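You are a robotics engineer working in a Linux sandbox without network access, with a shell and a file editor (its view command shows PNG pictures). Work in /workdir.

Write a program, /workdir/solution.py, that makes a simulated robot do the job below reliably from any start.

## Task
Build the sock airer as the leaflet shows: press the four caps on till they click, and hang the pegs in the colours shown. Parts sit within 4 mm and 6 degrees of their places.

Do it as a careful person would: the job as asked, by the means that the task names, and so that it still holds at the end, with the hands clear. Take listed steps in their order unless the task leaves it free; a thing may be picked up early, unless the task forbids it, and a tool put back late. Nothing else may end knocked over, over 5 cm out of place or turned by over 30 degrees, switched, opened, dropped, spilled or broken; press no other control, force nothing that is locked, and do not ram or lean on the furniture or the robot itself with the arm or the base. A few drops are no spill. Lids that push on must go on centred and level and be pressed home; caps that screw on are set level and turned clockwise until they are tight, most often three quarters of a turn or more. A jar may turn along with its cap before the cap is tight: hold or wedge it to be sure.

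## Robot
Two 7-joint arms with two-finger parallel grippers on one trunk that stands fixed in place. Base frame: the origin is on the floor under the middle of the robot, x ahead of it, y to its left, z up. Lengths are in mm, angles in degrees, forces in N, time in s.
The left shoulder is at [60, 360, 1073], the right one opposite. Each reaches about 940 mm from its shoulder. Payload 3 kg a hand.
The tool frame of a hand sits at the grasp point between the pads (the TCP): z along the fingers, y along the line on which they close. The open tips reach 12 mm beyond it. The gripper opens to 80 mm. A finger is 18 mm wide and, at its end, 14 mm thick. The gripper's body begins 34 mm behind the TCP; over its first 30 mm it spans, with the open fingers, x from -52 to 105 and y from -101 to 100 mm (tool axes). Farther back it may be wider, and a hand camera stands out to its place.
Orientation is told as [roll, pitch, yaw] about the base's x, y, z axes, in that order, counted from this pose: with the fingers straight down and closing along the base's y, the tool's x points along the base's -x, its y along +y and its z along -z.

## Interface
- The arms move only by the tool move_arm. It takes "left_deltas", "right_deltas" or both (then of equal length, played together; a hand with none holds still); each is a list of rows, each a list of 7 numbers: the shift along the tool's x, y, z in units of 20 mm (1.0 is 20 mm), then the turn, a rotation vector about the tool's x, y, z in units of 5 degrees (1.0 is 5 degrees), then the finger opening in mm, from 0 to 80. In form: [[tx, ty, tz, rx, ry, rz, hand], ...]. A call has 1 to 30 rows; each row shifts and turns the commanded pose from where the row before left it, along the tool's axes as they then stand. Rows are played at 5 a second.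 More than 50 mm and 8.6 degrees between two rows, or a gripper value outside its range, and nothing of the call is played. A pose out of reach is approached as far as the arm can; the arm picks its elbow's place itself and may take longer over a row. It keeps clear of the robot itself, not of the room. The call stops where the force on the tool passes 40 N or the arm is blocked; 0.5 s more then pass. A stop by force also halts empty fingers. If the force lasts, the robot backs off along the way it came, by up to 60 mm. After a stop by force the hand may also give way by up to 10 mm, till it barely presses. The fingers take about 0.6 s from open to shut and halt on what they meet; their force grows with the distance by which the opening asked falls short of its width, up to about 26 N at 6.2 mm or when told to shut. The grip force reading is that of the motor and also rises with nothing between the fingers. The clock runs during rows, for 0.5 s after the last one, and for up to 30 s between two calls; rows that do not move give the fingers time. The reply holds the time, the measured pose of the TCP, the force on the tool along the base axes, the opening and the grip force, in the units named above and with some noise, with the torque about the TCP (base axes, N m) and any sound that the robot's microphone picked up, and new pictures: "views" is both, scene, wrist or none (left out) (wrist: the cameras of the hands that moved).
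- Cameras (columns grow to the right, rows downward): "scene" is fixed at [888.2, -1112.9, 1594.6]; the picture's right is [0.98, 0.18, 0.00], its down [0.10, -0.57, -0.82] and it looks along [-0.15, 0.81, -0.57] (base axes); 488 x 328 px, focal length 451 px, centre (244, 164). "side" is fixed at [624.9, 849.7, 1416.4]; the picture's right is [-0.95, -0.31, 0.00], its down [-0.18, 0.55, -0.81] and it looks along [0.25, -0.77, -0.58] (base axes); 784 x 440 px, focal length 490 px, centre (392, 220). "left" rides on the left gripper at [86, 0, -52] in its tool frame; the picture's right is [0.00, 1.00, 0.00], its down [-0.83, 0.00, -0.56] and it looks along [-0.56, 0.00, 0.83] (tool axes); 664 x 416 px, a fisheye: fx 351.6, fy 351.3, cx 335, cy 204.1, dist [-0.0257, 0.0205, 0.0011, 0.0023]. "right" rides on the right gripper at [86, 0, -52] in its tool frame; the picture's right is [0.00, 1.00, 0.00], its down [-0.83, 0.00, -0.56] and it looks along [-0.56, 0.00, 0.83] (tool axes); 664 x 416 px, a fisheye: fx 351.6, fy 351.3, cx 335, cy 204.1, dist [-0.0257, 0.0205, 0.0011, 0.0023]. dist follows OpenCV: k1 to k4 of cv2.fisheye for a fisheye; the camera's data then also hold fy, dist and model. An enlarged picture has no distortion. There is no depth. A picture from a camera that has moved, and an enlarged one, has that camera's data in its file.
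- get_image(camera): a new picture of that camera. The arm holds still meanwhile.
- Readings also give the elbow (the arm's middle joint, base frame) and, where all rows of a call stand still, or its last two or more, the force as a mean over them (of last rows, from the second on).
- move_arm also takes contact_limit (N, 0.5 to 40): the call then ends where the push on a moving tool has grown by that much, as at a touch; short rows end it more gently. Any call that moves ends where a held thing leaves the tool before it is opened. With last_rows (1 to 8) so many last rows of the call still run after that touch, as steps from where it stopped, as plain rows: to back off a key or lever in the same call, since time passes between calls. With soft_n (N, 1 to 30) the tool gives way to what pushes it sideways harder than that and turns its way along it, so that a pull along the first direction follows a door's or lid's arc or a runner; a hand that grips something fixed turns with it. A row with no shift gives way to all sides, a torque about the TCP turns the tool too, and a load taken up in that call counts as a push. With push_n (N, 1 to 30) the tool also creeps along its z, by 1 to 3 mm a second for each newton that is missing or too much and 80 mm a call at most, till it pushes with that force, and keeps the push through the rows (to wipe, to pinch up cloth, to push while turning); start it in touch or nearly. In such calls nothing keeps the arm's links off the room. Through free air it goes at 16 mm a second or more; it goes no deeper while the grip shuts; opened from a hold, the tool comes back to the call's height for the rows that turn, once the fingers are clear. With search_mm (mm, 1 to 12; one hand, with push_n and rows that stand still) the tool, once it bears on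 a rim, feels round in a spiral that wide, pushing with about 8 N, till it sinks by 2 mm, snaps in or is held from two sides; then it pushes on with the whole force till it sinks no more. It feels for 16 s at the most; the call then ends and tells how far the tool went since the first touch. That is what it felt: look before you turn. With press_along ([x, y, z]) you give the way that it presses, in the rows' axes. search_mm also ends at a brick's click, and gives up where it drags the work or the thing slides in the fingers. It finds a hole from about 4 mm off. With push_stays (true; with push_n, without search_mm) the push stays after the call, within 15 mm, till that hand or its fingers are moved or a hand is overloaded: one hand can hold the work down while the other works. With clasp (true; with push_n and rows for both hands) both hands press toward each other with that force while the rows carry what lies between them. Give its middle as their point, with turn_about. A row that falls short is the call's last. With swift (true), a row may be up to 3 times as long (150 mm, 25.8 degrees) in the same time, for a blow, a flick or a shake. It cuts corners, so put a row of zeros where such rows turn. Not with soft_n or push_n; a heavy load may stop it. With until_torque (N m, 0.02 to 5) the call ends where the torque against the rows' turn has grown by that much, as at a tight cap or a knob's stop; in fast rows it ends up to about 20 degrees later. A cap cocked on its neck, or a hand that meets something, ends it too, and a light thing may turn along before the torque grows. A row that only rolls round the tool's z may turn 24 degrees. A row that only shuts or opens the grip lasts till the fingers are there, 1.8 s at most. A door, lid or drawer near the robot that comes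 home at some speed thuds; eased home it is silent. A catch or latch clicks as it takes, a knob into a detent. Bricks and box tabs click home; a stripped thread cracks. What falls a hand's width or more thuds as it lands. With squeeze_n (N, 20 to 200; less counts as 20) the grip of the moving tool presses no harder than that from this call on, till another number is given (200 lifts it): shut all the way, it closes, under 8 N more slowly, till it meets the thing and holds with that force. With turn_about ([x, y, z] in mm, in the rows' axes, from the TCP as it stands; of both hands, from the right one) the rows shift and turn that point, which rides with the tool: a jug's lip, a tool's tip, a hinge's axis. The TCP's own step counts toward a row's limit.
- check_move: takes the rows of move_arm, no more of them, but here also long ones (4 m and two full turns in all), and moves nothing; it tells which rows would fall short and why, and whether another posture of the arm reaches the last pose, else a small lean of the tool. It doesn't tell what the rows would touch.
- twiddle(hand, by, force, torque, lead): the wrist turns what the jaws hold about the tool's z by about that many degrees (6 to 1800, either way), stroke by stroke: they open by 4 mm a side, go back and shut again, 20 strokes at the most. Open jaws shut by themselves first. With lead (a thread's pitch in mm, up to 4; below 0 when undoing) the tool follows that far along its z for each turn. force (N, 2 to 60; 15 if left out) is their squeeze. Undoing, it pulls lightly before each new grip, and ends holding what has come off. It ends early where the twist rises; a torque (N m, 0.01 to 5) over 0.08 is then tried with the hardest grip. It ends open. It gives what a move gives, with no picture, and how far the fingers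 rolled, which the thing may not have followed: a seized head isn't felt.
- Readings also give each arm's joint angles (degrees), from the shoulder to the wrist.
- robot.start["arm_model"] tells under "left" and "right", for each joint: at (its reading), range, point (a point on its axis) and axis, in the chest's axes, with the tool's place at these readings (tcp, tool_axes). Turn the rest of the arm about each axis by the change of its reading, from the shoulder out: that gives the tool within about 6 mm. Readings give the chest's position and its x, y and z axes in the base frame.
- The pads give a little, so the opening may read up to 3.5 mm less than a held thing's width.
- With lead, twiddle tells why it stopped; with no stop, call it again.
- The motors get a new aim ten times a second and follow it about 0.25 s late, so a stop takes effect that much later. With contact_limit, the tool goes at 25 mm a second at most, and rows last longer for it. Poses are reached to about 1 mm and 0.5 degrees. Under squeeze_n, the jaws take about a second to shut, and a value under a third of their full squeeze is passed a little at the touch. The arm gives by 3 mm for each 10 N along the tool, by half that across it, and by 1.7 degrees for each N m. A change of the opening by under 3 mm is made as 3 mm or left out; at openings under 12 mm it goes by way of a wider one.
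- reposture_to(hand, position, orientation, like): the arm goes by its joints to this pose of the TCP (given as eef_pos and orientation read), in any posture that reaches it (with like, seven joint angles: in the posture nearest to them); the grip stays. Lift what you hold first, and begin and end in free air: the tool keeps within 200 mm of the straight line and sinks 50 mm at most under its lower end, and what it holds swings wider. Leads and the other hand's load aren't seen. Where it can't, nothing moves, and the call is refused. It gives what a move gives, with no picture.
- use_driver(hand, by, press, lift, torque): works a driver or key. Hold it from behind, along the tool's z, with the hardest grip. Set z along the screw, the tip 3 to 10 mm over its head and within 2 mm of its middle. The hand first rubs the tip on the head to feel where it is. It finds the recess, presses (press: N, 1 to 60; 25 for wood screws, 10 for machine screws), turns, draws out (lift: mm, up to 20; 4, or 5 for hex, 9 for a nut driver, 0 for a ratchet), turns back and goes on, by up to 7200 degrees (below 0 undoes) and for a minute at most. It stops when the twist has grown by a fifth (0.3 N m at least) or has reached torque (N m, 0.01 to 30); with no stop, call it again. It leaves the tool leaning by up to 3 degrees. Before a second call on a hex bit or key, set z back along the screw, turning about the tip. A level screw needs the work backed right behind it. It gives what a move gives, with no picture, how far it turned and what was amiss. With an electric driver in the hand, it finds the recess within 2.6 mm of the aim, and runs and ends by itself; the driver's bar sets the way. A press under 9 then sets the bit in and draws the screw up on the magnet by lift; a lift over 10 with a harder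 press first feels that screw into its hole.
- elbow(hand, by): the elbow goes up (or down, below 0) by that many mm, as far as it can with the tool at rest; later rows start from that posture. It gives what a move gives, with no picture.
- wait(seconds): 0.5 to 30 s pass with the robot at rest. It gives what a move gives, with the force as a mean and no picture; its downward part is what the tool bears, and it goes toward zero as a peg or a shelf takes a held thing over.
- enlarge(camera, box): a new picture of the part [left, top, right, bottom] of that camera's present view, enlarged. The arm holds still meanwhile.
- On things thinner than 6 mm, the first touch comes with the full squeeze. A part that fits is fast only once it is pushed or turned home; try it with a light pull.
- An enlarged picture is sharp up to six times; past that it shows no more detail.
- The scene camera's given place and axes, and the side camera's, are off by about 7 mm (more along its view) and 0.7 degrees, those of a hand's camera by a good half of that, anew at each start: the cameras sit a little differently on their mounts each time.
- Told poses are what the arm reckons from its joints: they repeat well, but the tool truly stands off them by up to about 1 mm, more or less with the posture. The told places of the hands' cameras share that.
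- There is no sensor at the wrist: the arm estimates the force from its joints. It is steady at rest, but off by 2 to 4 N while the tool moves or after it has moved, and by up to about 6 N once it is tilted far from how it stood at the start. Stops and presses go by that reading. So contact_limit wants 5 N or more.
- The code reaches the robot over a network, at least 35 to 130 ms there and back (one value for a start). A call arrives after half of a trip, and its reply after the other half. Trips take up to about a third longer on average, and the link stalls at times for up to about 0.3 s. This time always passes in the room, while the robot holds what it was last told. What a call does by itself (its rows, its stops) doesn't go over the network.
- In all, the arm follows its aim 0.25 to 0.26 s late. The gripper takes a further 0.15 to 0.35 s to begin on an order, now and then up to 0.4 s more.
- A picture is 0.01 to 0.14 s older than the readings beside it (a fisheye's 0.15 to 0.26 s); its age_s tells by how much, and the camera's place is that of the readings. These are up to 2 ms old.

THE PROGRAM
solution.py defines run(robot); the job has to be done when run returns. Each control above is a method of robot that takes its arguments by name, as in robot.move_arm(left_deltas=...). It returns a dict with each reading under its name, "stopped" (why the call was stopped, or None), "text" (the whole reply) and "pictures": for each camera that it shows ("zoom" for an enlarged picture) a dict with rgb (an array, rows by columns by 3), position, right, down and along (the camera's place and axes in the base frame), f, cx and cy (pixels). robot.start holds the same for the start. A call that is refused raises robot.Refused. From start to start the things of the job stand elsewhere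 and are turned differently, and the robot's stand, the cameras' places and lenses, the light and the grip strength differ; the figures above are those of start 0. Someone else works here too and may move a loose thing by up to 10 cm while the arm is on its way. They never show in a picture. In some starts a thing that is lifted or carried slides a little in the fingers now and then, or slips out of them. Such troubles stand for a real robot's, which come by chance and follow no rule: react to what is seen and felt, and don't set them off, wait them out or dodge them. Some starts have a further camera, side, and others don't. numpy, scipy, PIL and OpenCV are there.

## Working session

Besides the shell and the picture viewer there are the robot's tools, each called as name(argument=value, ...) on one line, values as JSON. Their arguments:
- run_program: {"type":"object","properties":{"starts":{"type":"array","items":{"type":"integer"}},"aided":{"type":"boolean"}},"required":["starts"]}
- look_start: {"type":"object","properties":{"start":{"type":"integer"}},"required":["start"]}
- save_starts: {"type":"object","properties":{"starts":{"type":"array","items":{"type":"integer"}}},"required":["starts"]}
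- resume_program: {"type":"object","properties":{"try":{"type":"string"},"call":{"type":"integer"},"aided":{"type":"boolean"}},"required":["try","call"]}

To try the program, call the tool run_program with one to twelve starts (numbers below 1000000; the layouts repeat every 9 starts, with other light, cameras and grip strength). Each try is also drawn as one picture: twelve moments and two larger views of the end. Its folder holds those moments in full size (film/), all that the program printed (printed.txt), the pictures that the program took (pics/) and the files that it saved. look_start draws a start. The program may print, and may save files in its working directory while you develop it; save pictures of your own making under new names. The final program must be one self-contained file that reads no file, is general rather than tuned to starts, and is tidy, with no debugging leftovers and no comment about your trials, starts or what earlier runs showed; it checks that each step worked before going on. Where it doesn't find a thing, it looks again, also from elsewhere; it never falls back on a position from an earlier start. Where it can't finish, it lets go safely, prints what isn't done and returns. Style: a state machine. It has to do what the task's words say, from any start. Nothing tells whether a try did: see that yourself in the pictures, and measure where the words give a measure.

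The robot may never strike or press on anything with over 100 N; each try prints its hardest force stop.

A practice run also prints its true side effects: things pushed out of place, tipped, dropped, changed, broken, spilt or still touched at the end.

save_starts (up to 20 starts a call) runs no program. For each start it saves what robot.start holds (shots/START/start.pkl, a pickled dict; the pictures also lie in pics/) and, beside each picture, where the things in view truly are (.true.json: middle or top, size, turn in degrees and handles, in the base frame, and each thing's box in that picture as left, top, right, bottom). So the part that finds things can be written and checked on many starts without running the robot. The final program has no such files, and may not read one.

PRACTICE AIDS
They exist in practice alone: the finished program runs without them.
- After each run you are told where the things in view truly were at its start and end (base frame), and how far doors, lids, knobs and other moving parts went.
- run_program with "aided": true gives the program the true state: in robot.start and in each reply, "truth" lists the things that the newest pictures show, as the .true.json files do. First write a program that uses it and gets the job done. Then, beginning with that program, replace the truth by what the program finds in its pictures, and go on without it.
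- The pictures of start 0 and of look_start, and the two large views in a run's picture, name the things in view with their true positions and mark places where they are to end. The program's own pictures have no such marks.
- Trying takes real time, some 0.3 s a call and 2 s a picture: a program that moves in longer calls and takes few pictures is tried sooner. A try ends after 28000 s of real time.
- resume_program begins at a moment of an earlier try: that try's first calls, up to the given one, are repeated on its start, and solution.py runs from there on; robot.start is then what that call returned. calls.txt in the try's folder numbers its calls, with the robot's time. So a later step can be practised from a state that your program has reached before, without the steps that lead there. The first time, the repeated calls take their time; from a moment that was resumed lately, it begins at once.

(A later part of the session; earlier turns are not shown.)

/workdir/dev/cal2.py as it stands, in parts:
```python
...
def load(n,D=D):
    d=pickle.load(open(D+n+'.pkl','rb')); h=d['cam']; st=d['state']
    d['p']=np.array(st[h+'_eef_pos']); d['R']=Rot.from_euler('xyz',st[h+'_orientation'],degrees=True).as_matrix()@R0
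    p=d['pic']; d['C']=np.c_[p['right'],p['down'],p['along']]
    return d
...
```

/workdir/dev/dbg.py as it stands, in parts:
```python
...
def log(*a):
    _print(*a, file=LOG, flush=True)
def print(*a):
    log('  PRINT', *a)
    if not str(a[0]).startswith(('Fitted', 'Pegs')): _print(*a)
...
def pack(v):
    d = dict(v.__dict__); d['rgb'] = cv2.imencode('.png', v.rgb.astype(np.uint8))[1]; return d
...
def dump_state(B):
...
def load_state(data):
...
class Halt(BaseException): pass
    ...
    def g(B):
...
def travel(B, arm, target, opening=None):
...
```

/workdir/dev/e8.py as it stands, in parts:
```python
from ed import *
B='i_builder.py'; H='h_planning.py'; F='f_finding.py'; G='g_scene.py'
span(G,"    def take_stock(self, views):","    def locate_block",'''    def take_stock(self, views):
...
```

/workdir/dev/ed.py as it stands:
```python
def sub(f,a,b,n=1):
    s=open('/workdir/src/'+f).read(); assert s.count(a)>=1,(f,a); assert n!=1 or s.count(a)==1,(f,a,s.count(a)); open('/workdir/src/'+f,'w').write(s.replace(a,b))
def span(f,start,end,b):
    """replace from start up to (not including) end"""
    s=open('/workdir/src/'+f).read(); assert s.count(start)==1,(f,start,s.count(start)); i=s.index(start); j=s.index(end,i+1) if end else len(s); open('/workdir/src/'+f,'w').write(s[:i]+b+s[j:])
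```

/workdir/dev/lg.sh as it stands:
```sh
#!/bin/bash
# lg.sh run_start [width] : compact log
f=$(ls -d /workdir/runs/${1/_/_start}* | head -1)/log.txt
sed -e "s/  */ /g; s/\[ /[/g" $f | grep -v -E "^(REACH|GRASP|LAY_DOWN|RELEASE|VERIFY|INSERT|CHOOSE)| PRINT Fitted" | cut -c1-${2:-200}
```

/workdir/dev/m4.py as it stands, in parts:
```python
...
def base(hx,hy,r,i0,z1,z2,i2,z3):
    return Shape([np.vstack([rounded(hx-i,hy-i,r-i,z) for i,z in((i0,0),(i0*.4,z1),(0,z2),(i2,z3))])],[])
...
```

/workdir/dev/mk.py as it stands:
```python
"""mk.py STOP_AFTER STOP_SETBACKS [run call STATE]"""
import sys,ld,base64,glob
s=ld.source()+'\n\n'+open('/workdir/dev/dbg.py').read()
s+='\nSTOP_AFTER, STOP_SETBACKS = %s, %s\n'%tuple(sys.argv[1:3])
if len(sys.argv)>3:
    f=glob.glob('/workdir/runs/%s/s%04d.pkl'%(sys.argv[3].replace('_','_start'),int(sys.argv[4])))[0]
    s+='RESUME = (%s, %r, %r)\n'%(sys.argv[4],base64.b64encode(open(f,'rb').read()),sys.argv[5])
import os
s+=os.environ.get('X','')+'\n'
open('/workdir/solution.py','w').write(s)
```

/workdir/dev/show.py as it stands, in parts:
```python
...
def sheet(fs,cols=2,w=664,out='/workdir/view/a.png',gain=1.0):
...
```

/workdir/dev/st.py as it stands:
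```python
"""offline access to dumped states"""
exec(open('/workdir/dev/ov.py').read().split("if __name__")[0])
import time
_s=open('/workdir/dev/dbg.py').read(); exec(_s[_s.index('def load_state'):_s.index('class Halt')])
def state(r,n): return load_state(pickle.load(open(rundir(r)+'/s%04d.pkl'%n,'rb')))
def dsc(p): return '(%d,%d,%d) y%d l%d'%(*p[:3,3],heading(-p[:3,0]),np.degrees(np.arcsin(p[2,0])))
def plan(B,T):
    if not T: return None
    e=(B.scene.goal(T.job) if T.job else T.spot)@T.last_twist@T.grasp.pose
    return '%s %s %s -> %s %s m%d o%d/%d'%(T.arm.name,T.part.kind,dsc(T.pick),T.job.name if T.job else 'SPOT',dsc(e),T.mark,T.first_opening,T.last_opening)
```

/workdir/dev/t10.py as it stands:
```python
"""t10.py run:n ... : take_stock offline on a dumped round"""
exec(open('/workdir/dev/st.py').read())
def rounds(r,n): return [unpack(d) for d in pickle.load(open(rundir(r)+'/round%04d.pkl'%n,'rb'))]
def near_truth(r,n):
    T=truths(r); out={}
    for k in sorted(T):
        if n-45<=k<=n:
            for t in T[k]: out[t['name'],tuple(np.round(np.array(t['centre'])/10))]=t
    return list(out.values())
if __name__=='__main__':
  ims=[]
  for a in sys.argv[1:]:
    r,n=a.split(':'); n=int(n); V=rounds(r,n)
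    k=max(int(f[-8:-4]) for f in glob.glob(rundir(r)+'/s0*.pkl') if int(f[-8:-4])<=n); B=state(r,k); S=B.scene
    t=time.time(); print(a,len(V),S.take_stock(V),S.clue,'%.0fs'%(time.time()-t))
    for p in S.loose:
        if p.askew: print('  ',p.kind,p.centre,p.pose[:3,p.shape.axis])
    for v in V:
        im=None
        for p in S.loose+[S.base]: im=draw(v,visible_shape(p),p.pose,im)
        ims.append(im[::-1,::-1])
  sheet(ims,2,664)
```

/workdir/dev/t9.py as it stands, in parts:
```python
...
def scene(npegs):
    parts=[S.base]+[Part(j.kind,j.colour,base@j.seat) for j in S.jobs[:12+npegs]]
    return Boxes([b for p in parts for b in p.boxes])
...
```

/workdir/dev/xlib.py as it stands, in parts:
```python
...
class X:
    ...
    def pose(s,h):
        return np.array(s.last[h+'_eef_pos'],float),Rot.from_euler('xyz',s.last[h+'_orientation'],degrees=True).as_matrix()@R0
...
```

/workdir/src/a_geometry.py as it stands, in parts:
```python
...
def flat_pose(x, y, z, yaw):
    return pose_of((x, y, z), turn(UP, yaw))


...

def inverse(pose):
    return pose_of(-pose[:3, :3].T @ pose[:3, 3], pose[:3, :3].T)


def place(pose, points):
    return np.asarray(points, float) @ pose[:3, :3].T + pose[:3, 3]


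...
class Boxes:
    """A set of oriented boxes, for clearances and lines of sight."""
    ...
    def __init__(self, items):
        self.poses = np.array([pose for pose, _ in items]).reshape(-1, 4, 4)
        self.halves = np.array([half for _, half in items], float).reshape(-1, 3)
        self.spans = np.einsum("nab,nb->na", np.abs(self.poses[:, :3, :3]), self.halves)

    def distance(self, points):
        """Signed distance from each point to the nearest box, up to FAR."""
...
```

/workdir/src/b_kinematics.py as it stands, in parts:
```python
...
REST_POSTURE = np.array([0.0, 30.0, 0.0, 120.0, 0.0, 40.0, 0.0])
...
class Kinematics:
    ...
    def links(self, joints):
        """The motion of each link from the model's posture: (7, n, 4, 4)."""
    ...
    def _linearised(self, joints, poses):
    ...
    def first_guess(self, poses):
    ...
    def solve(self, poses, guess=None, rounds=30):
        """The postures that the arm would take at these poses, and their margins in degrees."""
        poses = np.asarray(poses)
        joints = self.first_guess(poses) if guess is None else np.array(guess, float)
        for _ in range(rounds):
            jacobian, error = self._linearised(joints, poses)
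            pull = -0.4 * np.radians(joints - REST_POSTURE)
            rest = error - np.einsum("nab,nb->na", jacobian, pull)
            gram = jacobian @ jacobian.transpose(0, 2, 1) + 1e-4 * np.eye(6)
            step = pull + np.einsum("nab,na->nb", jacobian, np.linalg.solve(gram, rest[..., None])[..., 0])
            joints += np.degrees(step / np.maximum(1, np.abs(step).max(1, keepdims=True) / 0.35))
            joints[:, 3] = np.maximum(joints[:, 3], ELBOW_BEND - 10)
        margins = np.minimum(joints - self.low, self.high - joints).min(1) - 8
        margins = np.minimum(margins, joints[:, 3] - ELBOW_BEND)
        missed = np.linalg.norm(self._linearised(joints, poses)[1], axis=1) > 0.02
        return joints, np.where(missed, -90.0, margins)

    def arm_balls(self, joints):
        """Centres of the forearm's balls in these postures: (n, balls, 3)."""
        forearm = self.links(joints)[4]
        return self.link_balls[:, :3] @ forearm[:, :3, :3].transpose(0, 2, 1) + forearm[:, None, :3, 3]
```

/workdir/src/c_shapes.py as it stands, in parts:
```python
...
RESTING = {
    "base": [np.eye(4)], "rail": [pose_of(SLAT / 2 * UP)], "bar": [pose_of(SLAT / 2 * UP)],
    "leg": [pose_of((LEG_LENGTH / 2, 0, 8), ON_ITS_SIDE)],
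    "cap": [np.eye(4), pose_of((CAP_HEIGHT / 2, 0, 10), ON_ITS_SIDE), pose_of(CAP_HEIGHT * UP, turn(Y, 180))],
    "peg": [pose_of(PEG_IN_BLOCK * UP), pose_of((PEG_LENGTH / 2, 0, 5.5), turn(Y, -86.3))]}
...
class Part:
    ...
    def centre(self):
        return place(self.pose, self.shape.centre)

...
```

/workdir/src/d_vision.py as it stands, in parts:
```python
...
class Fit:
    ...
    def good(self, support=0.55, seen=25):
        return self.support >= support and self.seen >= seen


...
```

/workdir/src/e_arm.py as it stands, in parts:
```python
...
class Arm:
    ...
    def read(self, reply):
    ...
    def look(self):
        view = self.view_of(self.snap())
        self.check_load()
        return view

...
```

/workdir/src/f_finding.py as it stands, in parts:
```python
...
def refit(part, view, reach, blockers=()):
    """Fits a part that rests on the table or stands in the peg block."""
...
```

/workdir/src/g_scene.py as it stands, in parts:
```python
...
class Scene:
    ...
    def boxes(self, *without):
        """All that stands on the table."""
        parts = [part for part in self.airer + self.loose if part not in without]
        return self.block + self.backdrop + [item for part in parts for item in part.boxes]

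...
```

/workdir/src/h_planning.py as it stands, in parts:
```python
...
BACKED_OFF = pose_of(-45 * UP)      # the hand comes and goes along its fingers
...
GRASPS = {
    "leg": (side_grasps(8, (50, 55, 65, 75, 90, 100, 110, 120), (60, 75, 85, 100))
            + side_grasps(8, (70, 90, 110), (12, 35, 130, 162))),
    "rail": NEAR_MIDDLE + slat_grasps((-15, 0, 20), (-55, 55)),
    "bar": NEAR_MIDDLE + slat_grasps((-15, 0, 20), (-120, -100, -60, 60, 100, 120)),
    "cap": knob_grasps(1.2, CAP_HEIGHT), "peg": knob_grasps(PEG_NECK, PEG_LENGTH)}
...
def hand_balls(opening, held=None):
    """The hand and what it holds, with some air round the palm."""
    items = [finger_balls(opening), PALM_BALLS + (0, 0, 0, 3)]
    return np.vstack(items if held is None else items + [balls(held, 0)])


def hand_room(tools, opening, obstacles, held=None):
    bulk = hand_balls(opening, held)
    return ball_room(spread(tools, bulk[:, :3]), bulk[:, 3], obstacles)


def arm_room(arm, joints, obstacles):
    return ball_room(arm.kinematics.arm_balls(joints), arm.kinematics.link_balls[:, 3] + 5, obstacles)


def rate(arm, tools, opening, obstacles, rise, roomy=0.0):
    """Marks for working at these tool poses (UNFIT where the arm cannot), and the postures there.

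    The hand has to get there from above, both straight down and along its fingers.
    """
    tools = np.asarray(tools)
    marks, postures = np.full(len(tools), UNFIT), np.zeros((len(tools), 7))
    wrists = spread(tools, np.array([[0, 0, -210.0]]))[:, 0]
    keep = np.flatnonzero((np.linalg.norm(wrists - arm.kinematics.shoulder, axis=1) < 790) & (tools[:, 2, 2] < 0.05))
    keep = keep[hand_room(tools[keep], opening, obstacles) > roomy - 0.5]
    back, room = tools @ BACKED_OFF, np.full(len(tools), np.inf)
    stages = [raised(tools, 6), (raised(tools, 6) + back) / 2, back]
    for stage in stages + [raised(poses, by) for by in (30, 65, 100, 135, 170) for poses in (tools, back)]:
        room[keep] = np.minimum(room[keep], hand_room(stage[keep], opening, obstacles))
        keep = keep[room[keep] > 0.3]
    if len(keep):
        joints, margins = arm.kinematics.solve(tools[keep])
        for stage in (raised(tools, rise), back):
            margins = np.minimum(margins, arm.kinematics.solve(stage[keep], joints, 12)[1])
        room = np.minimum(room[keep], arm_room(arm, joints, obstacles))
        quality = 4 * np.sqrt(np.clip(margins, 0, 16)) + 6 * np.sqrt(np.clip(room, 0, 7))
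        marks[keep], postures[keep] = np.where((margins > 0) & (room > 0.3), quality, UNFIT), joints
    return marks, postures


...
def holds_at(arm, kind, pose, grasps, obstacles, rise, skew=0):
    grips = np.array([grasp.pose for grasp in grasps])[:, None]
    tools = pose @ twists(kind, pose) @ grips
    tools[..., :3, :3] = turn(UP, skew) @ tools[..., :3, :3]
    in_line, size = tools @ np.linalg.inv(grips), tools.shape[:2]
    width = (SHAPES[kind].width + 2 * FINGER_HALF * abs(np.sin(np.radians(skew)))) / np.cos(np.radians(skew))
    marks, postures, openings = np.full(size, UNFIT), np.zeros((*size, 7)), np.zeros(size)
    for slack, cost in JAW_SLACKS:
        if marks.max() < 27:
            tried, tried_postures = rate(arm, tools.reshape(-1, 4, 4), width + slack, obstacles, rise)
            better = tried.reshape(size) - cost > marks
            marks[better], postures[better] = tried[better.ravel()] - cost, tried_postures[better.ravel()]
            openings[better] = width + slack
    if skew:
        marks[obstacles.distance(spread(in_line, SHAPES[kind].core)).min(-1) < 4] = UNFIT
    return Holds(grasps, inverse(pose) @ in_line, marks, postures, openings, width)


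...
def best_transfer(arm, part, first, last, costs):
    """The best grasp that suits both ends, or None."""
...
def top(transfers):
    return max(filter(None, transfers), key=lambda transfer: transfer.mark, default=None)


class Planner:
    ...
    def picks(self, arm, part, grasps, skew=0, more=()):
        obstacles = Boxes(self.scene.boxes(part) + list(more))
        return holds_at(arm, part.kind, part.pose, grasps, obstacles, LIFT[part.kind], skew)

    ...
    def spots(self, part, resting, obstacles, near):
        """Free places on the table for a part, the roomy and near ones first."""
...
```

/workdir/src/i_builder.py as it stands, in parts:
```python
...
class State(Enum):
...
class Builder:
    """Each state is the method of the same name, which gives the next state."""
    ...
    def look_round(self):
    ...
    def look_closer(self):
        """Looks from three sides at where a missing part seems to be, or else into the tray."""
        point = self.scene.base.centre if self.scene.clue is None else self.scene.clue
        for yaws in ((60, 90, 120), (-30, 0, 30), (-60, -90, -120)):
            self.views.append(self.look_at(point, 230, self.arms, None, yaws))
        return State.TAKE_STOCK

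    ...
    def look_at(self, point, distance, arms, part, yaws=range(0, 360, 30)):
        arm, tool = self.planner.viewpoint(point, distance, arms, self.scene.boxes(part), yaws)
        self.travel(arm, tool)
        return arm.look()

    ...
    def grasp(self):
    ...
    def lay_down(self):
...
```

resume_program(try="018_start1", call=349, aided=true)

```text
start 1: the program ran to its end; ended at 1110 s after 251 calls; force stops 0; side effects: none; picture: runs/022_start1/film.png
truly, at the start (base frame, mm): teal airer base middle [848.0, 16.0, 758.0], turned -102.0 degrees; white airer leg middle [843.0, 221.0, 748.0], turned -87.0 degrees; white airer leg middle [830.0, 260.0, 748.0], turned -90.0 degrees; white airer leg middle [818.0, 305.0, 748.0], turned -86.0 degrees; white airer leg middle [825.0, 387.0, 748.0], turned -95.0 degrees; grey end rail middle [625.0, 284.0, 746.0], turned -2.0 degrees; wooden peg bar middle [640.0, -95.0, 746.0], turned -93.0 degrees; grey end rail middle [678.0, 301.0, 746.0], turned 0.0 degrees; wooden peg bar middle [687.0, 0.0, 746.0], turned -90.0 degrees; red dolly peg middle [875.0, -291.0, 786.0], turned -104.0 degrees; red dolly peg middle [818.0, -323.0, 786.0], turned -104.0 degrees; yellow dolly peg middle [839.0, -236.0, 786.0], turned -104.0 degrees; yellow dolly peg middle [854.0, -378.0, 786.0], turned -104.0 degrees; purple dolly peg middle [807.0, -367.0, 786.0], turned -104.0 degrees; purple dolly peg middle [886.0, -247.0, 786.0], turned -104.0 degrees; blue dolly peg middle [864.0, -335.0, 786.0], turned -104.0 degrees
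truly, at the end (base frame, mm): teal airer base middle [689.0, 10.0, 758.0], turned -90.0 degrees; white airer leg middle [615.0, 138.0, 852.0], turned -180.0 degrees; white airer leg middle [761.0, 138.0, 852.0], turned -180.0 degrees; white airer leg middle [762.0, -118.0, 852.0], turned -90.0 degrees; white airer leg middle [616.0, -118.0, 852.0], turned -180.0 degrees; grey end rail middle [688.0, 138.0, 926.0], turned -90.0 degrees; wooden peg bar middle [615.0, 11.0, 938.0], turned -90.0 degrees; grey end rail middle [689.0, -117.0, 926.0], turned -90.0 degrees; wooden peg bar middle [762.0, 11.0, 938.0], turned -90.0 degrees; red dolly peg middle [876.0, -288.0, 786.0], turned -104.0 degrees; red dolly peg middle [818.0, -320.0, 786.0], turned -101.0 degrees; yellow dolly peg middle [841.0, -232.0, 786.0], turned -104.0 degrees; yellow dolly peg middle [854.0, -375.0, 786.0], turned -105.0 degrees; purple dolly peg middle [825.0, -140.0, 748.0], turned -27.0 degrees; purple dolly peg middle [758.0, 10.0, 759.0], turned -97.0 degrees; blue dolly peg middle [865.0, -332.0, 786.0], turned -105.0 degrees
drop far left cap; #363 Setback in ALIGN: the cap has slipped from the right hand
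drop far right cap; #391 Setback in ALIGN: the cap has slipped from the right hand
drop near left cap; #415 Setback in ALIGN: the cap has slipped from the right hand
#430 Setback in GRASP: the fingers met something beside the cap
drop near right cap; #458 Setback in ALIGN: the cap has slipped from the right hand
#463 Setback in VERIFY: the near right cap is not in its place
drop purple peg 1 of the far bar; #490 Setback in ALIGN: the peg has slipped from the right hand
drop purple peg 2 of the far bar; #519 Setback in ALIGN: the peg has slipped from the right hand
#524 Setback in VERIFY: the purple peg 2 of the far bar is not in its place
drop blue peg 3 of the far bar; #550 Setback in ALIGN: the peg has slipped from the right hand
#555 Setback in VERIFY: the blue peg 3 of the far bar is not in its place
Looking again for: [('peg', 'blue')]
#570 Setback in TAKE_STOCK: the base is not to be seen
Looking again for: [('peg', 'blue'), ('peg', 'red'), ('peg', 'yellow')]
#580 Setback in CHOOSE: no hand can fetch the blue peg 4 of the far bar
#590 Setback in TAKE_STOCK: the base is not to be seen
halt take_stock the base is not to be seen
halted at 600
```

```bash
cd /workdir/dev; ./lg.sh 022_1 150 | grep -E "DROP|FALLEN|STOCK|TROUBLE|PLAN|!!|STOPPED"; ls ../runs/022_start1/round*
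```

```text
 PLAN right cap (734,-280) y-179 l30 -> far left cap (761,138) y-149 l30 m59 o32/32 cpu 1s
 DROP far left cap row 8 of 19 [781. -153.8 1025.2]
 TROUBLE the cap has slipped from the right hand
TAKE_STOCK #373 t=660
 STOCK {'peg': 8, 'cap': 4} base [687.6 12.5] 0 cpu 4
TAKE_STOCK #379 t=674
 STOCK {'peg': 8, 'cap': 4} base [688.8 12.2] 0 cpu 5
 PLAN right cap (674,-399) y0 l0 -> far right cap (761,-116) y-14 l0 m61 o32/32 cpu 1s
 DROP far right cap row 11 of 13 [762.1 -115.9 998.8]
 TROUBLE the cap has slipped from the right hand
 PLAN right cap (645,-289) y-90 l0 -> near left cap (615,139) y-44 l0 m62 o32/32 cpu 1s
 DROP near left cap row 16 of 17 [615.3 140.2 989.1]
 TROUBLE the cap has slipped from the right hand
 PLAN right cap (692,-176) y75 l-19 -> near right cap (615,-116) y105 l-20 m58 o32/32 cpu 1s
 #422 t=749 r 8.0 [699.6, -175.7, 770.1] F [-1.0, -2.2, -0.9] w 31.9 STOPPED stopped in row 5 (right hand): the arm was blocked (forearm on something 
 #427 t=755 r 8.0 [698.6, -174.5, 770.7] F [-3.1, -2.5, -2.4] w 31.9 STOPPED stopped in row 5 (right hand): the arm was blocked (forearm on something 
 #430 t=759 r 8.0 [700.6, -175.8, 770.9] F [-3.3, -5.0, -0.3] w 31.9 STOPPED stopped in row 6 (right hand): the arm was blocked (forearm on something 
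 TROUBLE the fingers met something beside the cap
TAKE_STOCK #440 t=776
 STOCK {'peg': 8, 'cap': 1} base [687.7 12.5] 0 cpu 4
TAKE_STOCK #446 t=790
 STOCK {'peg': 8, 'cap': 1} base [688.7 12. ] 0 cpu 6
 PLAN right cap (693,-177) y105 l-19 -> near right cap (615,-116) y135 l-19 m59 o32/32 cpu 1s
 DROP near right cap row 6 of 11 [678. -150.2 997.1]
 TROUBLE the cap has slipped from the right hand
 TROUBLE the near right cap is not in its place
TAKE_STOCK #472 t=842
 STOCK {'peg': 8, 'cap': 1} base [689. 11.7] 0 cpu 4
TAKE_STOCK #478 t=857
 STOCK {'peg': 8, 'cap': 1} base [689.9 9.4] 0 cpu 5
 PLAN right peg (806,-366) y135 l30 -> purple peg 1 of the far bar (761,83) y-179 l30 m60 o32/32 cpu 1s
 DROP purple peg 1 of the far bar row 6 of 16 [826.4 -198.5 1003.7]
 TROUBLE the peg has slipped from the right hand
TAKE_STOCK #500 t=902
 STOCK {'peg': 8} base [687.6 7.8] 0 cpu 3
 FALLEN peg purple [822.9 -139.3 748.2] axis [-3. 100. 6.] 
TAKE_STOCK #506 t=916
 STOCK {'peg': 8} base [689.1 11. ] 0 cpu 5
 FALLEN peg purple [825.6 -141.1 748.2] axis [-5. 100. 6.] 
 PLAN right peg (886,-244) y29 l-20 -> purple peg 2 of the far bar (756,35) y60 l-19 m58 o32/32 cpu 0s
 !! #509 white airer leg is at [615.0, 138.0, 852.0] model [620.5 131.6 852.1] 
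 !! #509 white airer leg is at [761.0, 138.0, 852.0] model [756. 131.1 852.1] 
 !! #509 white airer leg is at [762.0, -118.0, 852.0] model [758.4 -108.5 852.1] 
 !! #509 white airer leg is at [616.0, -118.0, 852.0] model [623.8 -108.6 852.1] 
 !! #509 grey end rail is at [688.0, 138.0, 926.0] model [688. 130.3 926.2] 
 !! #509 grey end rail is at [689.0, -117.0, 926.0] model [689.5 -109.2 926.2] 
 !! #509 purple dolly peg is at [825.0, -140.0, 748.0] model [886.6 -244.5 786. ] 
 DROP purple peg 2 of the far bar row 10 of 13 [776. 10.6 1055. ]
 TROUBLE the peg has slipped from the right hand
 !! #522 purple dolly peg is at [758.0, 10.0, 759.0] model [756.5 35.4 918.2] 
 TROUBLE the purple peg 2 of the far bar is not in its place
TAKE_STOCK #533 t=965
 STOCK {'peg': 7} base [687.5 8.3] 0 cpu 5
 FALLEN peg purple [809.9 -114.3 765.8] axis [-28. 89. 35.] askew
 !! #535 wooden peg bar is at [615.0, 11.0, 938.0] model [624.3 8.7 938.3] 
 !! #535 wooden peg bar is at [762.0, 11.0, 938.0] model [750.2 7.4 938.3] 
TAKE_STOCK #539 t=980
 STOCK {'peg': 7} base [688.8 10.9] -1 cpu 6
 FALLEN peg purple [813.9 -142.2 759.8] axis [30. -84. -44.] askew
 PLAN right peg (828,-276) y119 l10 -> blue peg 3 of the far bar (743,-15) y151 l9 m62 o32/32 cpu 0s
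 DROP blue peg 3 of the far bar row 9 of 13 [763.8 -51.3 1084.1]
 TROUBLE the peg has slipped from the right hand
 TROUBLE the blue peg 3 of the far bar is not in its place
TAKE_STOCK #564 t=1029
 STOCK {'peg': 5} base [687.1 8.8] -2 cpu 5
TAKE_STOCK #570 t=1044
 TROUBLE the base is not to be seen
 PRINT Setback in TAKE_STOCK: the base is not to be seen
TAKE_STOCK #580 t=1063
 STOCK {'peg': 3} base [690.1 10.3] -4 cpu 10
 TROUBLE no hand can fetch the blue peg 4 of the far bar
TAKE_STOCK #590 t=1090
 TROUBLE the base is not to be seen
 PRINT Setback in TAKE_STOCK: the base is not to be seen
TAKE_STOCK #600 t=1110
 TROUBLE the base is not to be seen
../runs/022_start1/round0373.pkl
../runs/022_start1/round0379.pkl
../runs/022_start1/round0440.pkl
../runs/022_start1/round0446.pkl
../runs/022_start1/round0472.pkl
../runs/022_start1/round0478.pkl
../runs/022_start1/round0500.pkl
../runs/022_start1/round0506.pkl
../runs/022_start1/round0533.pkl
../runs/022_start1/round0539.pkl
../runs/022_start1/round0564.pkl
../runs/022_start1/round0570.pkl
../runs/022_start1/round0580.pkl
../runs/022_start1/round0590.pkl
../runs/022_start1/round0600.pkl
```

```bash
cd /workdir/dev; python3 - <<'E'
from ed import *
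span('a_geometry.py','def inverse(pose):','def place(','''def inverse(pose):
    return np.linalg.inv(pose)


''')
sub('h_planning.py','np.linalg.inv(grips)','inverse(grips)')
E
grep -n "^42[0-9]\|^ *42[0-9]" ../runs/022_start1/calls.txt | head -5 | cut -c1-250; grep "#422" ../runs/022_start1/log.txt; cat > t12.py <<'E'
"""t12.py run:n:k,k ... : raw views"""
exec(open('/workdir/dev/t10.py').read().split("if __name__")[0])
ims=[]
for a in sys.argv[1:]:
    r,n,ks=a.split(':'); V=rounds(r,int(n))
    for k in ks.split(','): ims.append(V[int(k)].rgb[::-1,::-1,::-1].astype(np.uint8))
sheet(ims,2,664)
E
python3 t12.py 022_1:478:0,3,4,5,6,1
```

```text
420:420 746.0 s get_image
421:421 747.5 s move_arm
422:422 749.3 s move_arm
423:423 750.7 s move_arm
424:424 751.5 s move_arm
   #422 t=749 r 8.0 [699.6, -175.7, 770.1] F [-1.0, -2.2, -0.9] w 31.9 STOPPED stopped in row 5 (right hand): the arm was blocked (forearm on something outside); the commanded pose is now the measured one 
```

View /workdir/view/a.png

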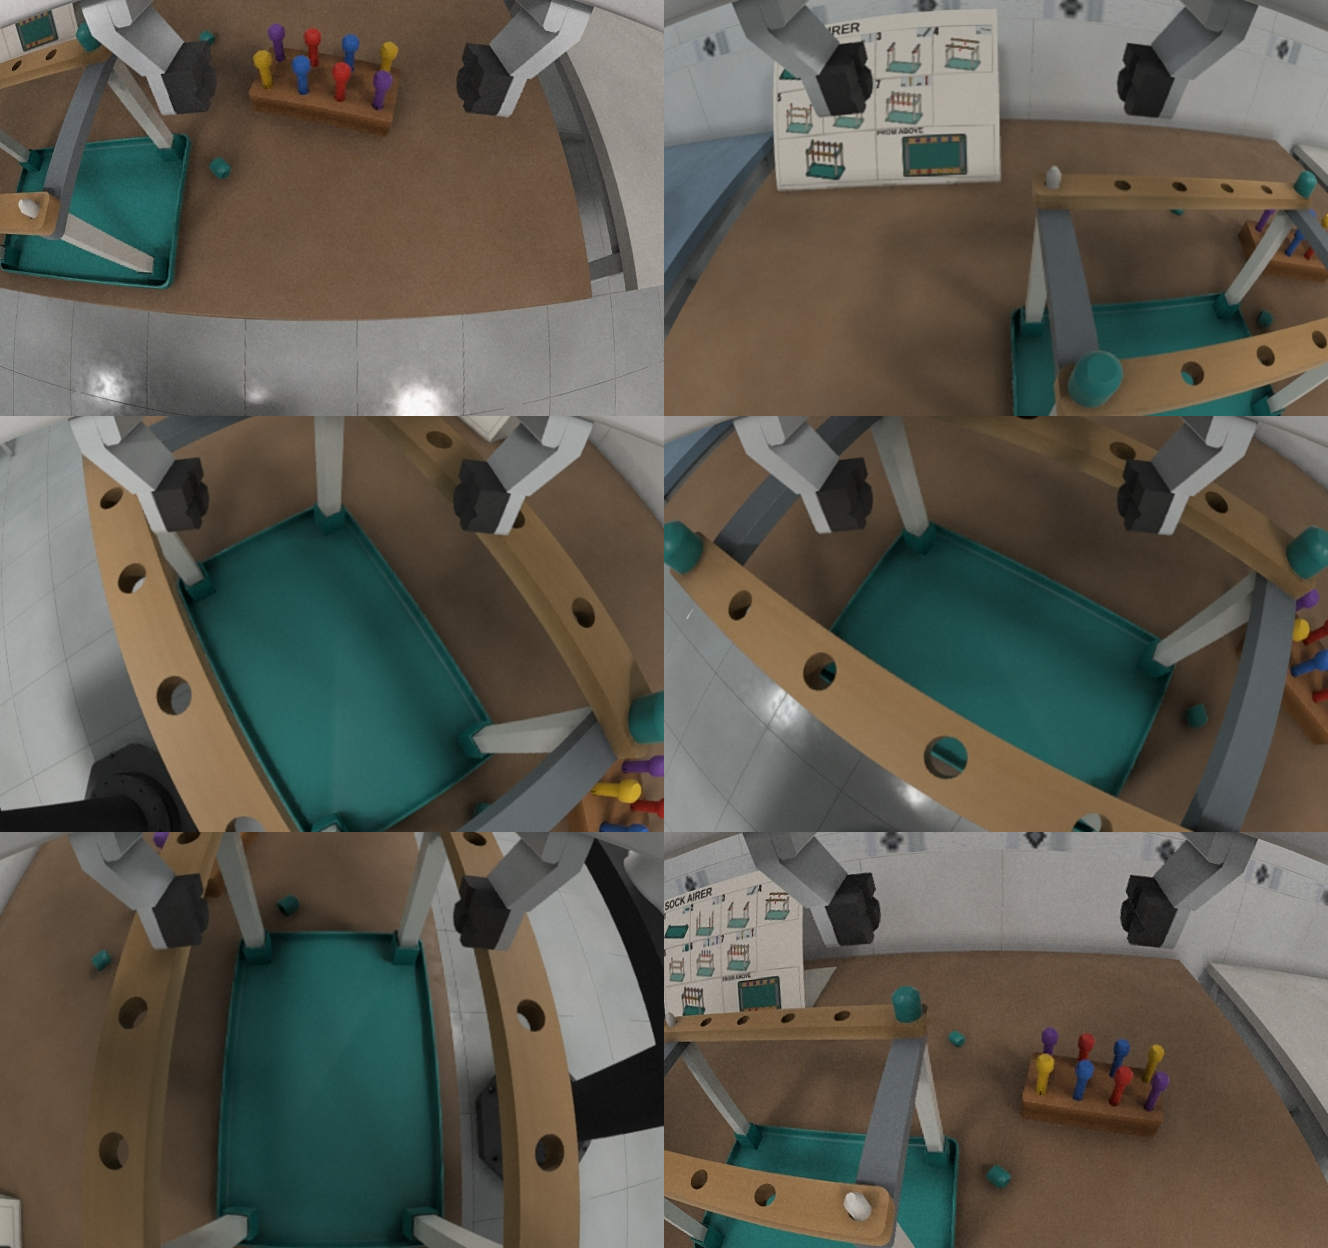

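```bash
cd /workdir/dev; cat > t13.py <<'E'
exec(open('/workdir/dev/st.py').read())
B=state('022_1',430); A=B.arms[0]; K=A.kinematics; ob=Boxes(B.scene.boxes())
print('actual',A.joints, dsc(A.pose)); q,m=K.solve([A.pose]); print('pred',q,m)
for j in (A.joints[None],q):
    C=K.arm_balls(j)[0]; print((ob.distance(C)-K.link_balls[:,3]).round())
L=K.links(A.joints[None]); print('fk',dsc((L[-1]@K.tool)[0]))
print(C.round()); print('hand',hand_room(A.pose,32,ob))
for k in range(7): print(k, place(L[k][0],K.points[k]).round(), (L[k][0][:3,:3]@K.axes[k]).round(2))
bulk=hand_balls(32); d=ob.distance(place(A.pose,bulk[:,:3]))-bulk[:,3]; i=np.argsort(d)[:3]; print(bulk[i],d[i])
print([ (p.kind,p.centre.round()) for p in B.scene.fitted if p.kind in('cap','bar')])
E
python3 t13.py; ls ../runs/022_start1/film
```

```text
actual [  0.   44.8  15.5 105.4  19.4  22.1 -82.5] (700,-175,770) y75 l-20
pred [[-17.5   50.53  32.03 105.69 -13.86  21.37 -60.22]] [40.47]
[52. 19. -3. 56. 70. 58. 48. 48. 48. 42. 42.]
[52. 48. 22. 68. 70. 58. 48. 48. 48. 42. 42.]
fk (700,-176,770) y75 l-20
[[ 595. -269.  946.]
 [ 584. -233.  958.]
 [ 573. -196.  970.]
 [ 546. -209. 1017.]
 [ 522. -235. 1060.]
 [ 505. -280. 1096.]
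 [ 495. -340. 1123.]
 [ 468. -375. 1172.]
 [ 439. -401. 1225.]
 [ 366. -473. 1197.]
 [ 339. -381. 1226.]]
hand -1.3384532928466797
0 [  60. -360. 1073.] [0. 0. 1.]
1 [  60. -360. 1073.] [ 0.  1. -0.]
2 [ 282. -360. 1297.] [ 0.7  -0.    0.71]
3 [ 339. -338. 1241.] [-0.19  0.96  0.19]
4 [ 591. -233.  959.] [ 0.47  0.26 -0.84]
5 [ 591. -233.  959.] [0.11 0.93 0.34]
6 [ 690. -210.  865.] [ 0.11  0.33 -0.94]
[[ 7.  18.  10.1  2. ]
 [ 0.  18.  10.1  2. ]
 [ 0.  23.  10.1  2. ]] [-1.34 -0.44  2.18]
[('bar', array([762.,  12., 938.])), ('bar', array([615.,  12., 938.])), ('cap', array([ 762., -116.,  954.])), ('cap', array([615., 140., 954.]))]
00_619s.png
01_654s.png
02_689s.png
03_726s.png
04_765s.png
05_807s.png
06_897s.png
07_945s.png
08_996s.png
09_1050s.png
10_1108s.png
11_1110s.png
```

```bash
cd /workdir/dev; cat > t14.py <<'E'
exec(open('/workdir/dev/st.py').read())
rows=[]
for d in sorted(glob.glob('/workdir/runs/018_*')):
    for f in sorted(glob.glob(d+'/s0*.pkl')):
        B=load_state(pickle.load(open(f,'rb')))
        for A in B.arms:
            if not A.parked:
                K=A.kinematics; q,m=K.solve([A.pose]); J,_=K._linearised(q,A.pose[None]); n=np.linalg.svd(J[0])[2][-1]; n*=np.sign(n[0])
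                C=K.arm_balls(np.array([A.joints,q[0]]))
                rows.append((A.side,(A.joints-q[0])@n,np.linalg.norm(A.joints-q[0]),np.linalg.norm(C[0,2]-C[1,2]),*A.joints,*q[0]))
R=np.array(rows); pickle.dump(R,open('post.pkl','wb'))
for s in(1,-1): print(s,(R[:,0]==s).sum(),np.percentile(R[R[:,0]==s,1],[1,5,25,50,75,95,99]),np.percentile(R[R[:,0]==s,3],[50,75,90,95,99]))
print(R[np.argsort(-R[:,3])[:60:5]].round())
E
python3 t14.py
```

```text
1 285 [-59.42 -36.4    1.35  15.76  31.11  80.45 126.84] [  8.42  18.64  45.41  84.13 110.95]
-1 246 [-18.27 -10.8   -4.93   4.14  22.95  39.5   53.14] [ 5.05 11.85 19.35 30.3  50.71]
[[   1.  128.  157.  112.   17.   26.   -4.  119.   74.   52. -135.  -54.   65.   68.  124.  -20.   24.  -76.]
 [   1.  115.  132.  103.   -6.   28.   14.  120.   65.   50. -136.  -60.   67.   67.  124.  -18.   28.  -83.]
 [   1.   93.   95.   96.    1.   47.   39.  103.   52.   22. -112.  -21.   68.   61.  107.  -20.   14.  -63.]
 [   1.   79.   80.   83.   -4.   51.   46.  104.   42.   19. -106.  -20.   69.   61.  106.  -20.   14.  -64.]
 [   1.  -59.   59.   64.   67.   62.  -41.   82.  -37.   11.   91.   78.   72.  -52.   84.    9.    8.   59.]
 [   1.   68.   69.   55.   24.   31.  -16.  125.   19.   26.  -91.  -12.   32.   17.  125.  -20.   26.  -64.]
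 [  -1.   61.   61.   49.   12.   33.  -13.  121.   15.   28. -102.  -21.   34.   17.  121.  -21.   28.  -78.]
 [   1.   60.   60.   45.   27.   39.  -21.  112.    6.   31.  -92.   -4.   38.   10.  111.  -29.   35.  -70.]
 [   1.  -38.   39.   41.   67.   63.  -40.   81.  -25.   12.   79.   74.   69.  -49.   82.    5.   10.   59.]
 [   1.   33.   33.   37.  -17.   63.   58.  107.    5.   12.  -82.  -22.   70.   61.  106.  -21.   13.  -63.]
 [   1.   50.   51.   35.  -17.   52.   28.   86.   38.   51. -114.  -35.   65.   53.   88.    5.   44.  -97.]
 [  -1.   42.   42.   34.   -6.   54.  -15.   86.   32.   30.  -40.  -23.   52.    5.   88.    3.   26.  -23.]]
```

```bash
cd /workdir/dev; cat > t15.py <<'E'
exec(open('/workdir/dev/st.py').read())
from scipy.optimize import least_squares
D={1:[],-1:[]}; KK={}
for d in sorted(glob.glob('/workdir/runs/01[78]_*')):
    for f in sorted(glob.glob(d+'/s0*.pkl')):
        B=load_state(pickle.load(open(f,'rb')))
        for A in B.arms:
            K=A.kinematics; J,_=K._linearised(A.joints[None],A.pose[None]); n=np.linalg.svd(J[0])[2][-1]; n*=np.sign(n[0])
            if not A.parked: D[A.side].append((A.joints,n,A.pose)); KK[A.side]=K
pickle.dump({s:[np.array(x) for x in zip(*D[s])] for s in D},open('post.pkl','wb'))
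for s in D:
    Q,N,P=[np.array(x) for x in zip(*D[s])]
    r=lambda p:(N*(Q-p)).sum(1)
    x=least_squares(lambda p:np.r_[r(p),.02*(p-REST_POSTURE)],REST_POSTURE,loss='soft_l1',f_scale=3).x; print(s,len(Q),x,np.percentile(np.abs(r(x)),[50,90,99]),np.percentile(np.abs(r(REST_POSTURE)),[50,90,99]))
    def r2(p): w=np.exp(p[7:]); w=w/w.mean(); return (N*w*(Q-p[:7])).sum(1)/np.sqrt((N*N*w).sum(1))**2
    x=least_squares(lambda p:np.r_[r2(p),.02*(p[:7]-REST_POSTURE),p[7:]],np.r_[REST_POSTURE,np.zeros(7)],loss='soft_l1',f_scale=3).x; print('  w',x[:7],np.exp(x[7:]),np.percentile(np.abs(r2(x)),[50,90,99]))
E
python3 t15.py
```

```text
Traceback (most recent call last):
  File "/workdir/dev/t15.py", line 6, in <module>
    B=load_state(pickle.load(open(f,'rb')))
                 ~~~~~~~~~~~^^^^^^^^^^^^^^
EOFError: Ran out of input
```

```bash
cd /workdir/dev; sed -i "s/        B=load_state(pickle.load(open(f,'rb')))/        if not os.path.getsize(f): continue\n        B=load_state(pickle.load(open(f,'rb')))/; s/^from scipy.optimize/import os\nfrom scipy.optimize/" t15.py; python3 t15.py
```

```text
Traceback (most recent call last):
  File "/workdir/dev/t15.py", line 8, in <module>
    B=load_state(pickle.load(open(f,'rb')))
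                 ~~~~~~~~~~~^^^^^^^^^^^^^^
EOFError: Ran out of input
```

```bash
cd /workdir/dev; sed -i "s/'\/workdir\/runs\/01\[78\]_\*'/'\/workdir\/runs\/018_*'/" t15.py; python3 t15.py
```

```text
1 285 [ 35.02 100.68  15.29 100.47  -5.42 135.11 -62.23] [ 9.68 28.51 57.2 ] [20.96 45.61 70.59]
  w [ 354.12   92.28   14.36 -607.39    0.94  122.81 -103.82] [0.1  4.96 2.01 0.82 3.38 2.88 0.04] [ 2.8  11.02 26.47]
-1 246 [  -6.23  131.33  -26.98  271.13  -63.13  115.99 -139.18] [ 8.09 21.1  42.11] [11.01 36.71 66.42]
  w [ 158.22  101.12   11.   -203.84   -5.05  204.67  -12.68] [0.35 5.65 3.07 1.25 2.44 0.93 0.01] [ 2.01  6.14 13.46]
```

```bash
cd /workdir/dev; cat > t16.py <<'E'
exec(open('/workdir/dev/st.py').read())
from scipy.optimize import least_squares
D=pickle.load(open('post.pkl','rb')); B=state('018_1',349); KK={a.side:a.kinematics for a in B.arms}
Q=np.vstack([D[s][0] for s in D]); N=np.vstack([D[s][1] for s in D]); S=np.concatenate([[s]*len(D[s][0]) for s in D])
def solve(K,poses,w,rest,rounds=40):
    joints=K.first_guess(poses)
    for _ in range(rounds):
        J,e=K._linearised(joints,poses); pull=-0.5*np.radians(w*(joints-rest))
        r=e-np.einsum("nab,nb->na",J,pull); g=J@J.transpose(0,2,1)+1e-4*np.eye(6)
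        st=pull+np.einsum("nab,na->nb",J,np.linalg.solve(g,r[...,None])[...,0]); joints+=np.degrees(st/np.maximum(1,np.abs(st).max(1,keepdims=True)/.35))
    return joints
def report(name,w,rest):
    E=[];M=[]
    for s in D:
        K=KK[s]; q=solve(K,(K.links(D[s][0])[-1]@K.tool),w,rest*np.array([s,1,s,1,s,1,s])); E+=list(np.linalg.norm(K.arm_balls(q)[:,2]-K.arm_balls(D[s][0])[:,2],axis=1)); M+=list(np.abs(q-D[s][0]).max(1))
    print(name,w.round(2),rest.round(),'ball',np.percentile(E,[50,75,90,95,99]),'joint',np.percentile(M,[50,90,99]))
report('old',np.ones(7)*.8,REST_POSTURE)
mir=np.c_[S,S*0+1,S,S*0+1,S,S*0+1,S]
for lam in (.003,.02,.1):
    def r2(p): w=np.exp(p[7:]); return (N*w*(Q-p[:7]*mir)).sum(1)/(N*N*w).sum(1)
    x=least_squares(lambda p:np.r_[r2(p),lam*(p[:7]-REST_POSTURE),.5*p[7:]],np.r_[REST_POSTURE,np.zeros(7)],loss='soft_l1',f_scale=3).x
    w=np.exp(x[7:]); report(lam,w/w.max()*1.5,x[:7])
for w in ([0,1,1,0,1,1,0],[.1,1,1,1,1,1,0],[0,0,1,0,1,0,0],[.2,2,1,1,1,1,0]):
    for rest in ([0,30,0,120,0,40,0],[0,60,0,120,0,90,0]): report('',np.array(w,float),np.array(rest,float))
E
python3 t16.py
```

```text
old [0.8 0.8 0.8 0.8 0.8 0.8 0.8] [  0.  30.   0. 120.   0.  40.   0.] ball [  6.82  13.83  34.25  53.55 102.54] joint [ 9.41 33.03 82.11]
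0.003 [0.   1.5  0.77 0.29 1.18 0.76 0.  ] [   4.  100.   -1. -637.   -0.  140. -116.] ball [ 11.95  23.78  49.71  64.98 129.52] joint [17.18 42.89 88.77]
0.02 [0.   1.5  0.77 0.33 1.15 0.75 0.  ] [   2.  100.   -1. -535.   -0.  140.  -77.] ball [ 11.9   23.72  48.92  64.97 129.31] joint [17.19 42.81 88.82]
0.1 [0.   1.5  0.72 0.   0.4  0.58 0.01] [  0.  95.  -0. 118.   1. 116. -13.] ball [ 10.9   20.59  44.41  60.1  110.85] joint [15.89 37.73 75.95]
 [0. 1. 1. 0. 1. 1. 0.] [  0.  30.   0. 120.   0.  40.   0.] ball [ 13.86  23.97  40.42  63.16 106.27] joint [17.36 41.38 73.93]
 [0. 1. 1. 0. 1. 1. 0.] [  0.  60.   0. 120.   0.  90.   0.] ball [ 13.92  23.82  45.22  64.09 109.04] joint [18.02 41.6  74.49]
 [0.1 1.  1.  1.  1.  1.  0. ] [  0.  30.   0. 120.   0.  40.   0.] ball [ 12.99  22.82  39.89  60.96 105.78] joint [17.23 39.97 73.73]
 [0.1 1.  1.  1.  1.  1.  0. ] [  0.  60.   0. 120.   0.  90.   0.] ball [ 12.89  22.79  38.78  60.18 109.07] joint [17.65 39.19 73.97]
 [0. 0. 1. 0. 1. 0. 0.] [  0.  30.   0. 120.   0.  40.   0.] ball [ 14.32  24.9   43.57  59.71 106.61] joint [18.37 41.58 72.96]
 [0. 0. 1. 0. 1. 0. 0.] [  0.  60.   0. 120.   0.  90.   0.] ball [ 14.32  24.9   43.57  59.71 106.61] joint [18.37 41.58 72.96]
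 [0.2 2.  1.  1.  1.  1.  0. ] [  0.  30.   0. 120.   0.  40.   0.] ball [ 12.68  22.38  40.99  60.38 105.6 ] joint [17.68 39.24 73.46]
 [0.2 2.  1.  1.  1.  1.  0. ] [  0.  60.   0. 120.   0.  90.   0.] ball [ 12.41  22.41  39.1   59.4  107.91] joint [17.67 37.4  73.2 ]
```

```bash
cd /workdir/dev; python3 - <<'E'
from ed import *
H='h_planning.py'
span(H,"        room = np.minimum(room[keep], arm_room(arm, joints, obstacles))\n","        marks[keep], postures",'''        elbow_room = arm_room(arm, joints, obstacles)       # the arm may settle in a posture a little unlike this
        room = np.minimum(room[keep], elbow_room)
        quality = (4 * np.sqrt(np.clip(margins, 0, 16)) + 6 * np.sqrt(np.clip(room, 0, 7))
                   - 0.2 * np.clip(35 - elbow_room, 0, 35))
''')
E
cat > x1.py <<'E'
def put(B, part, pose):
    P = B.planner; ob = Boxes(B.scene.boxes(part)); G = GRASPS['cap']
    T = top(best_transfer(a, part, P.picks(a, part, G), holds_at(a, 'cap', pose, G, ob, 30), [g.cost for g in G]) for a in B.arms)
    if not T: return False
    T.spot = pose; B.transfer = T; B.setbacks = 1
    B.travel(T.arm, T.pick @ BACKED_OFF, T.first_opening); SPY.state = 'reach'; v = T.arm.look(); f = refit(part, v, 7, B.scene.boxes(part))
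    if f.good(0.6): part.pose = f.pose
    B.grasp(); B.lay_down(); return True
_choose = Builder.choose
def choose(B):
    r = _choose(B)
    if r is not State.SIGHT_SEAT: return r
    S = B.scene; caps = [p for p in S.loose if p.kind == 'cap']; R = RESTING['cap']; rng = np.random.default_rng(SPY.n)
    def spot(p, k):
        for pose in B.planner.spots(p, R[k], Boxes([(q, h + 40) for q, h in S.boxes(p)]), np.array([660, -250, 0]))[0][:200:3]:
            if put(B, p, pose): return
        log('no spot', k)
    spot(caps[0], 1); spot(caps[1], 1); spot(caps[1], 2)
    for p, k, at in ((caps[2], 1, (20, -50)), (caps[3], 0, (-30, 60))):
        for _ in range(20):
            if put(B, p, S.base.pose @ flat_pose(*at, 6, rng.uniform(0, 360)) @ R[k]): break
    pickle.dump([p.pose for p in caps], open('caps.pkl', 'wb')); out = []
    for k, p in enumerate(caps):
        for yaws in ((60, 90, 120), (-30, 0, 30), (-60, -90, -120), (150, 180, -150)):
            try: out.append((k, pack(B.look_at(p.centre, 125, B.arms, p, yaws))))
            except Trouble: pass
    pickle.dump(out, open('capviews.pkl', 'wb'))
    B.look_round(); B.scene.clue = None; B.look_closer(); pickle.dump([pack(v) for v in B.views], open('round%04d.pkl' % SPY.n, 'wb')); dump_state(B)
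    raise Halt
Builder.choose = choose
E
export X="$(cat x1.py)"; python3 mk.py 99 3
```

```text
(no output)
```

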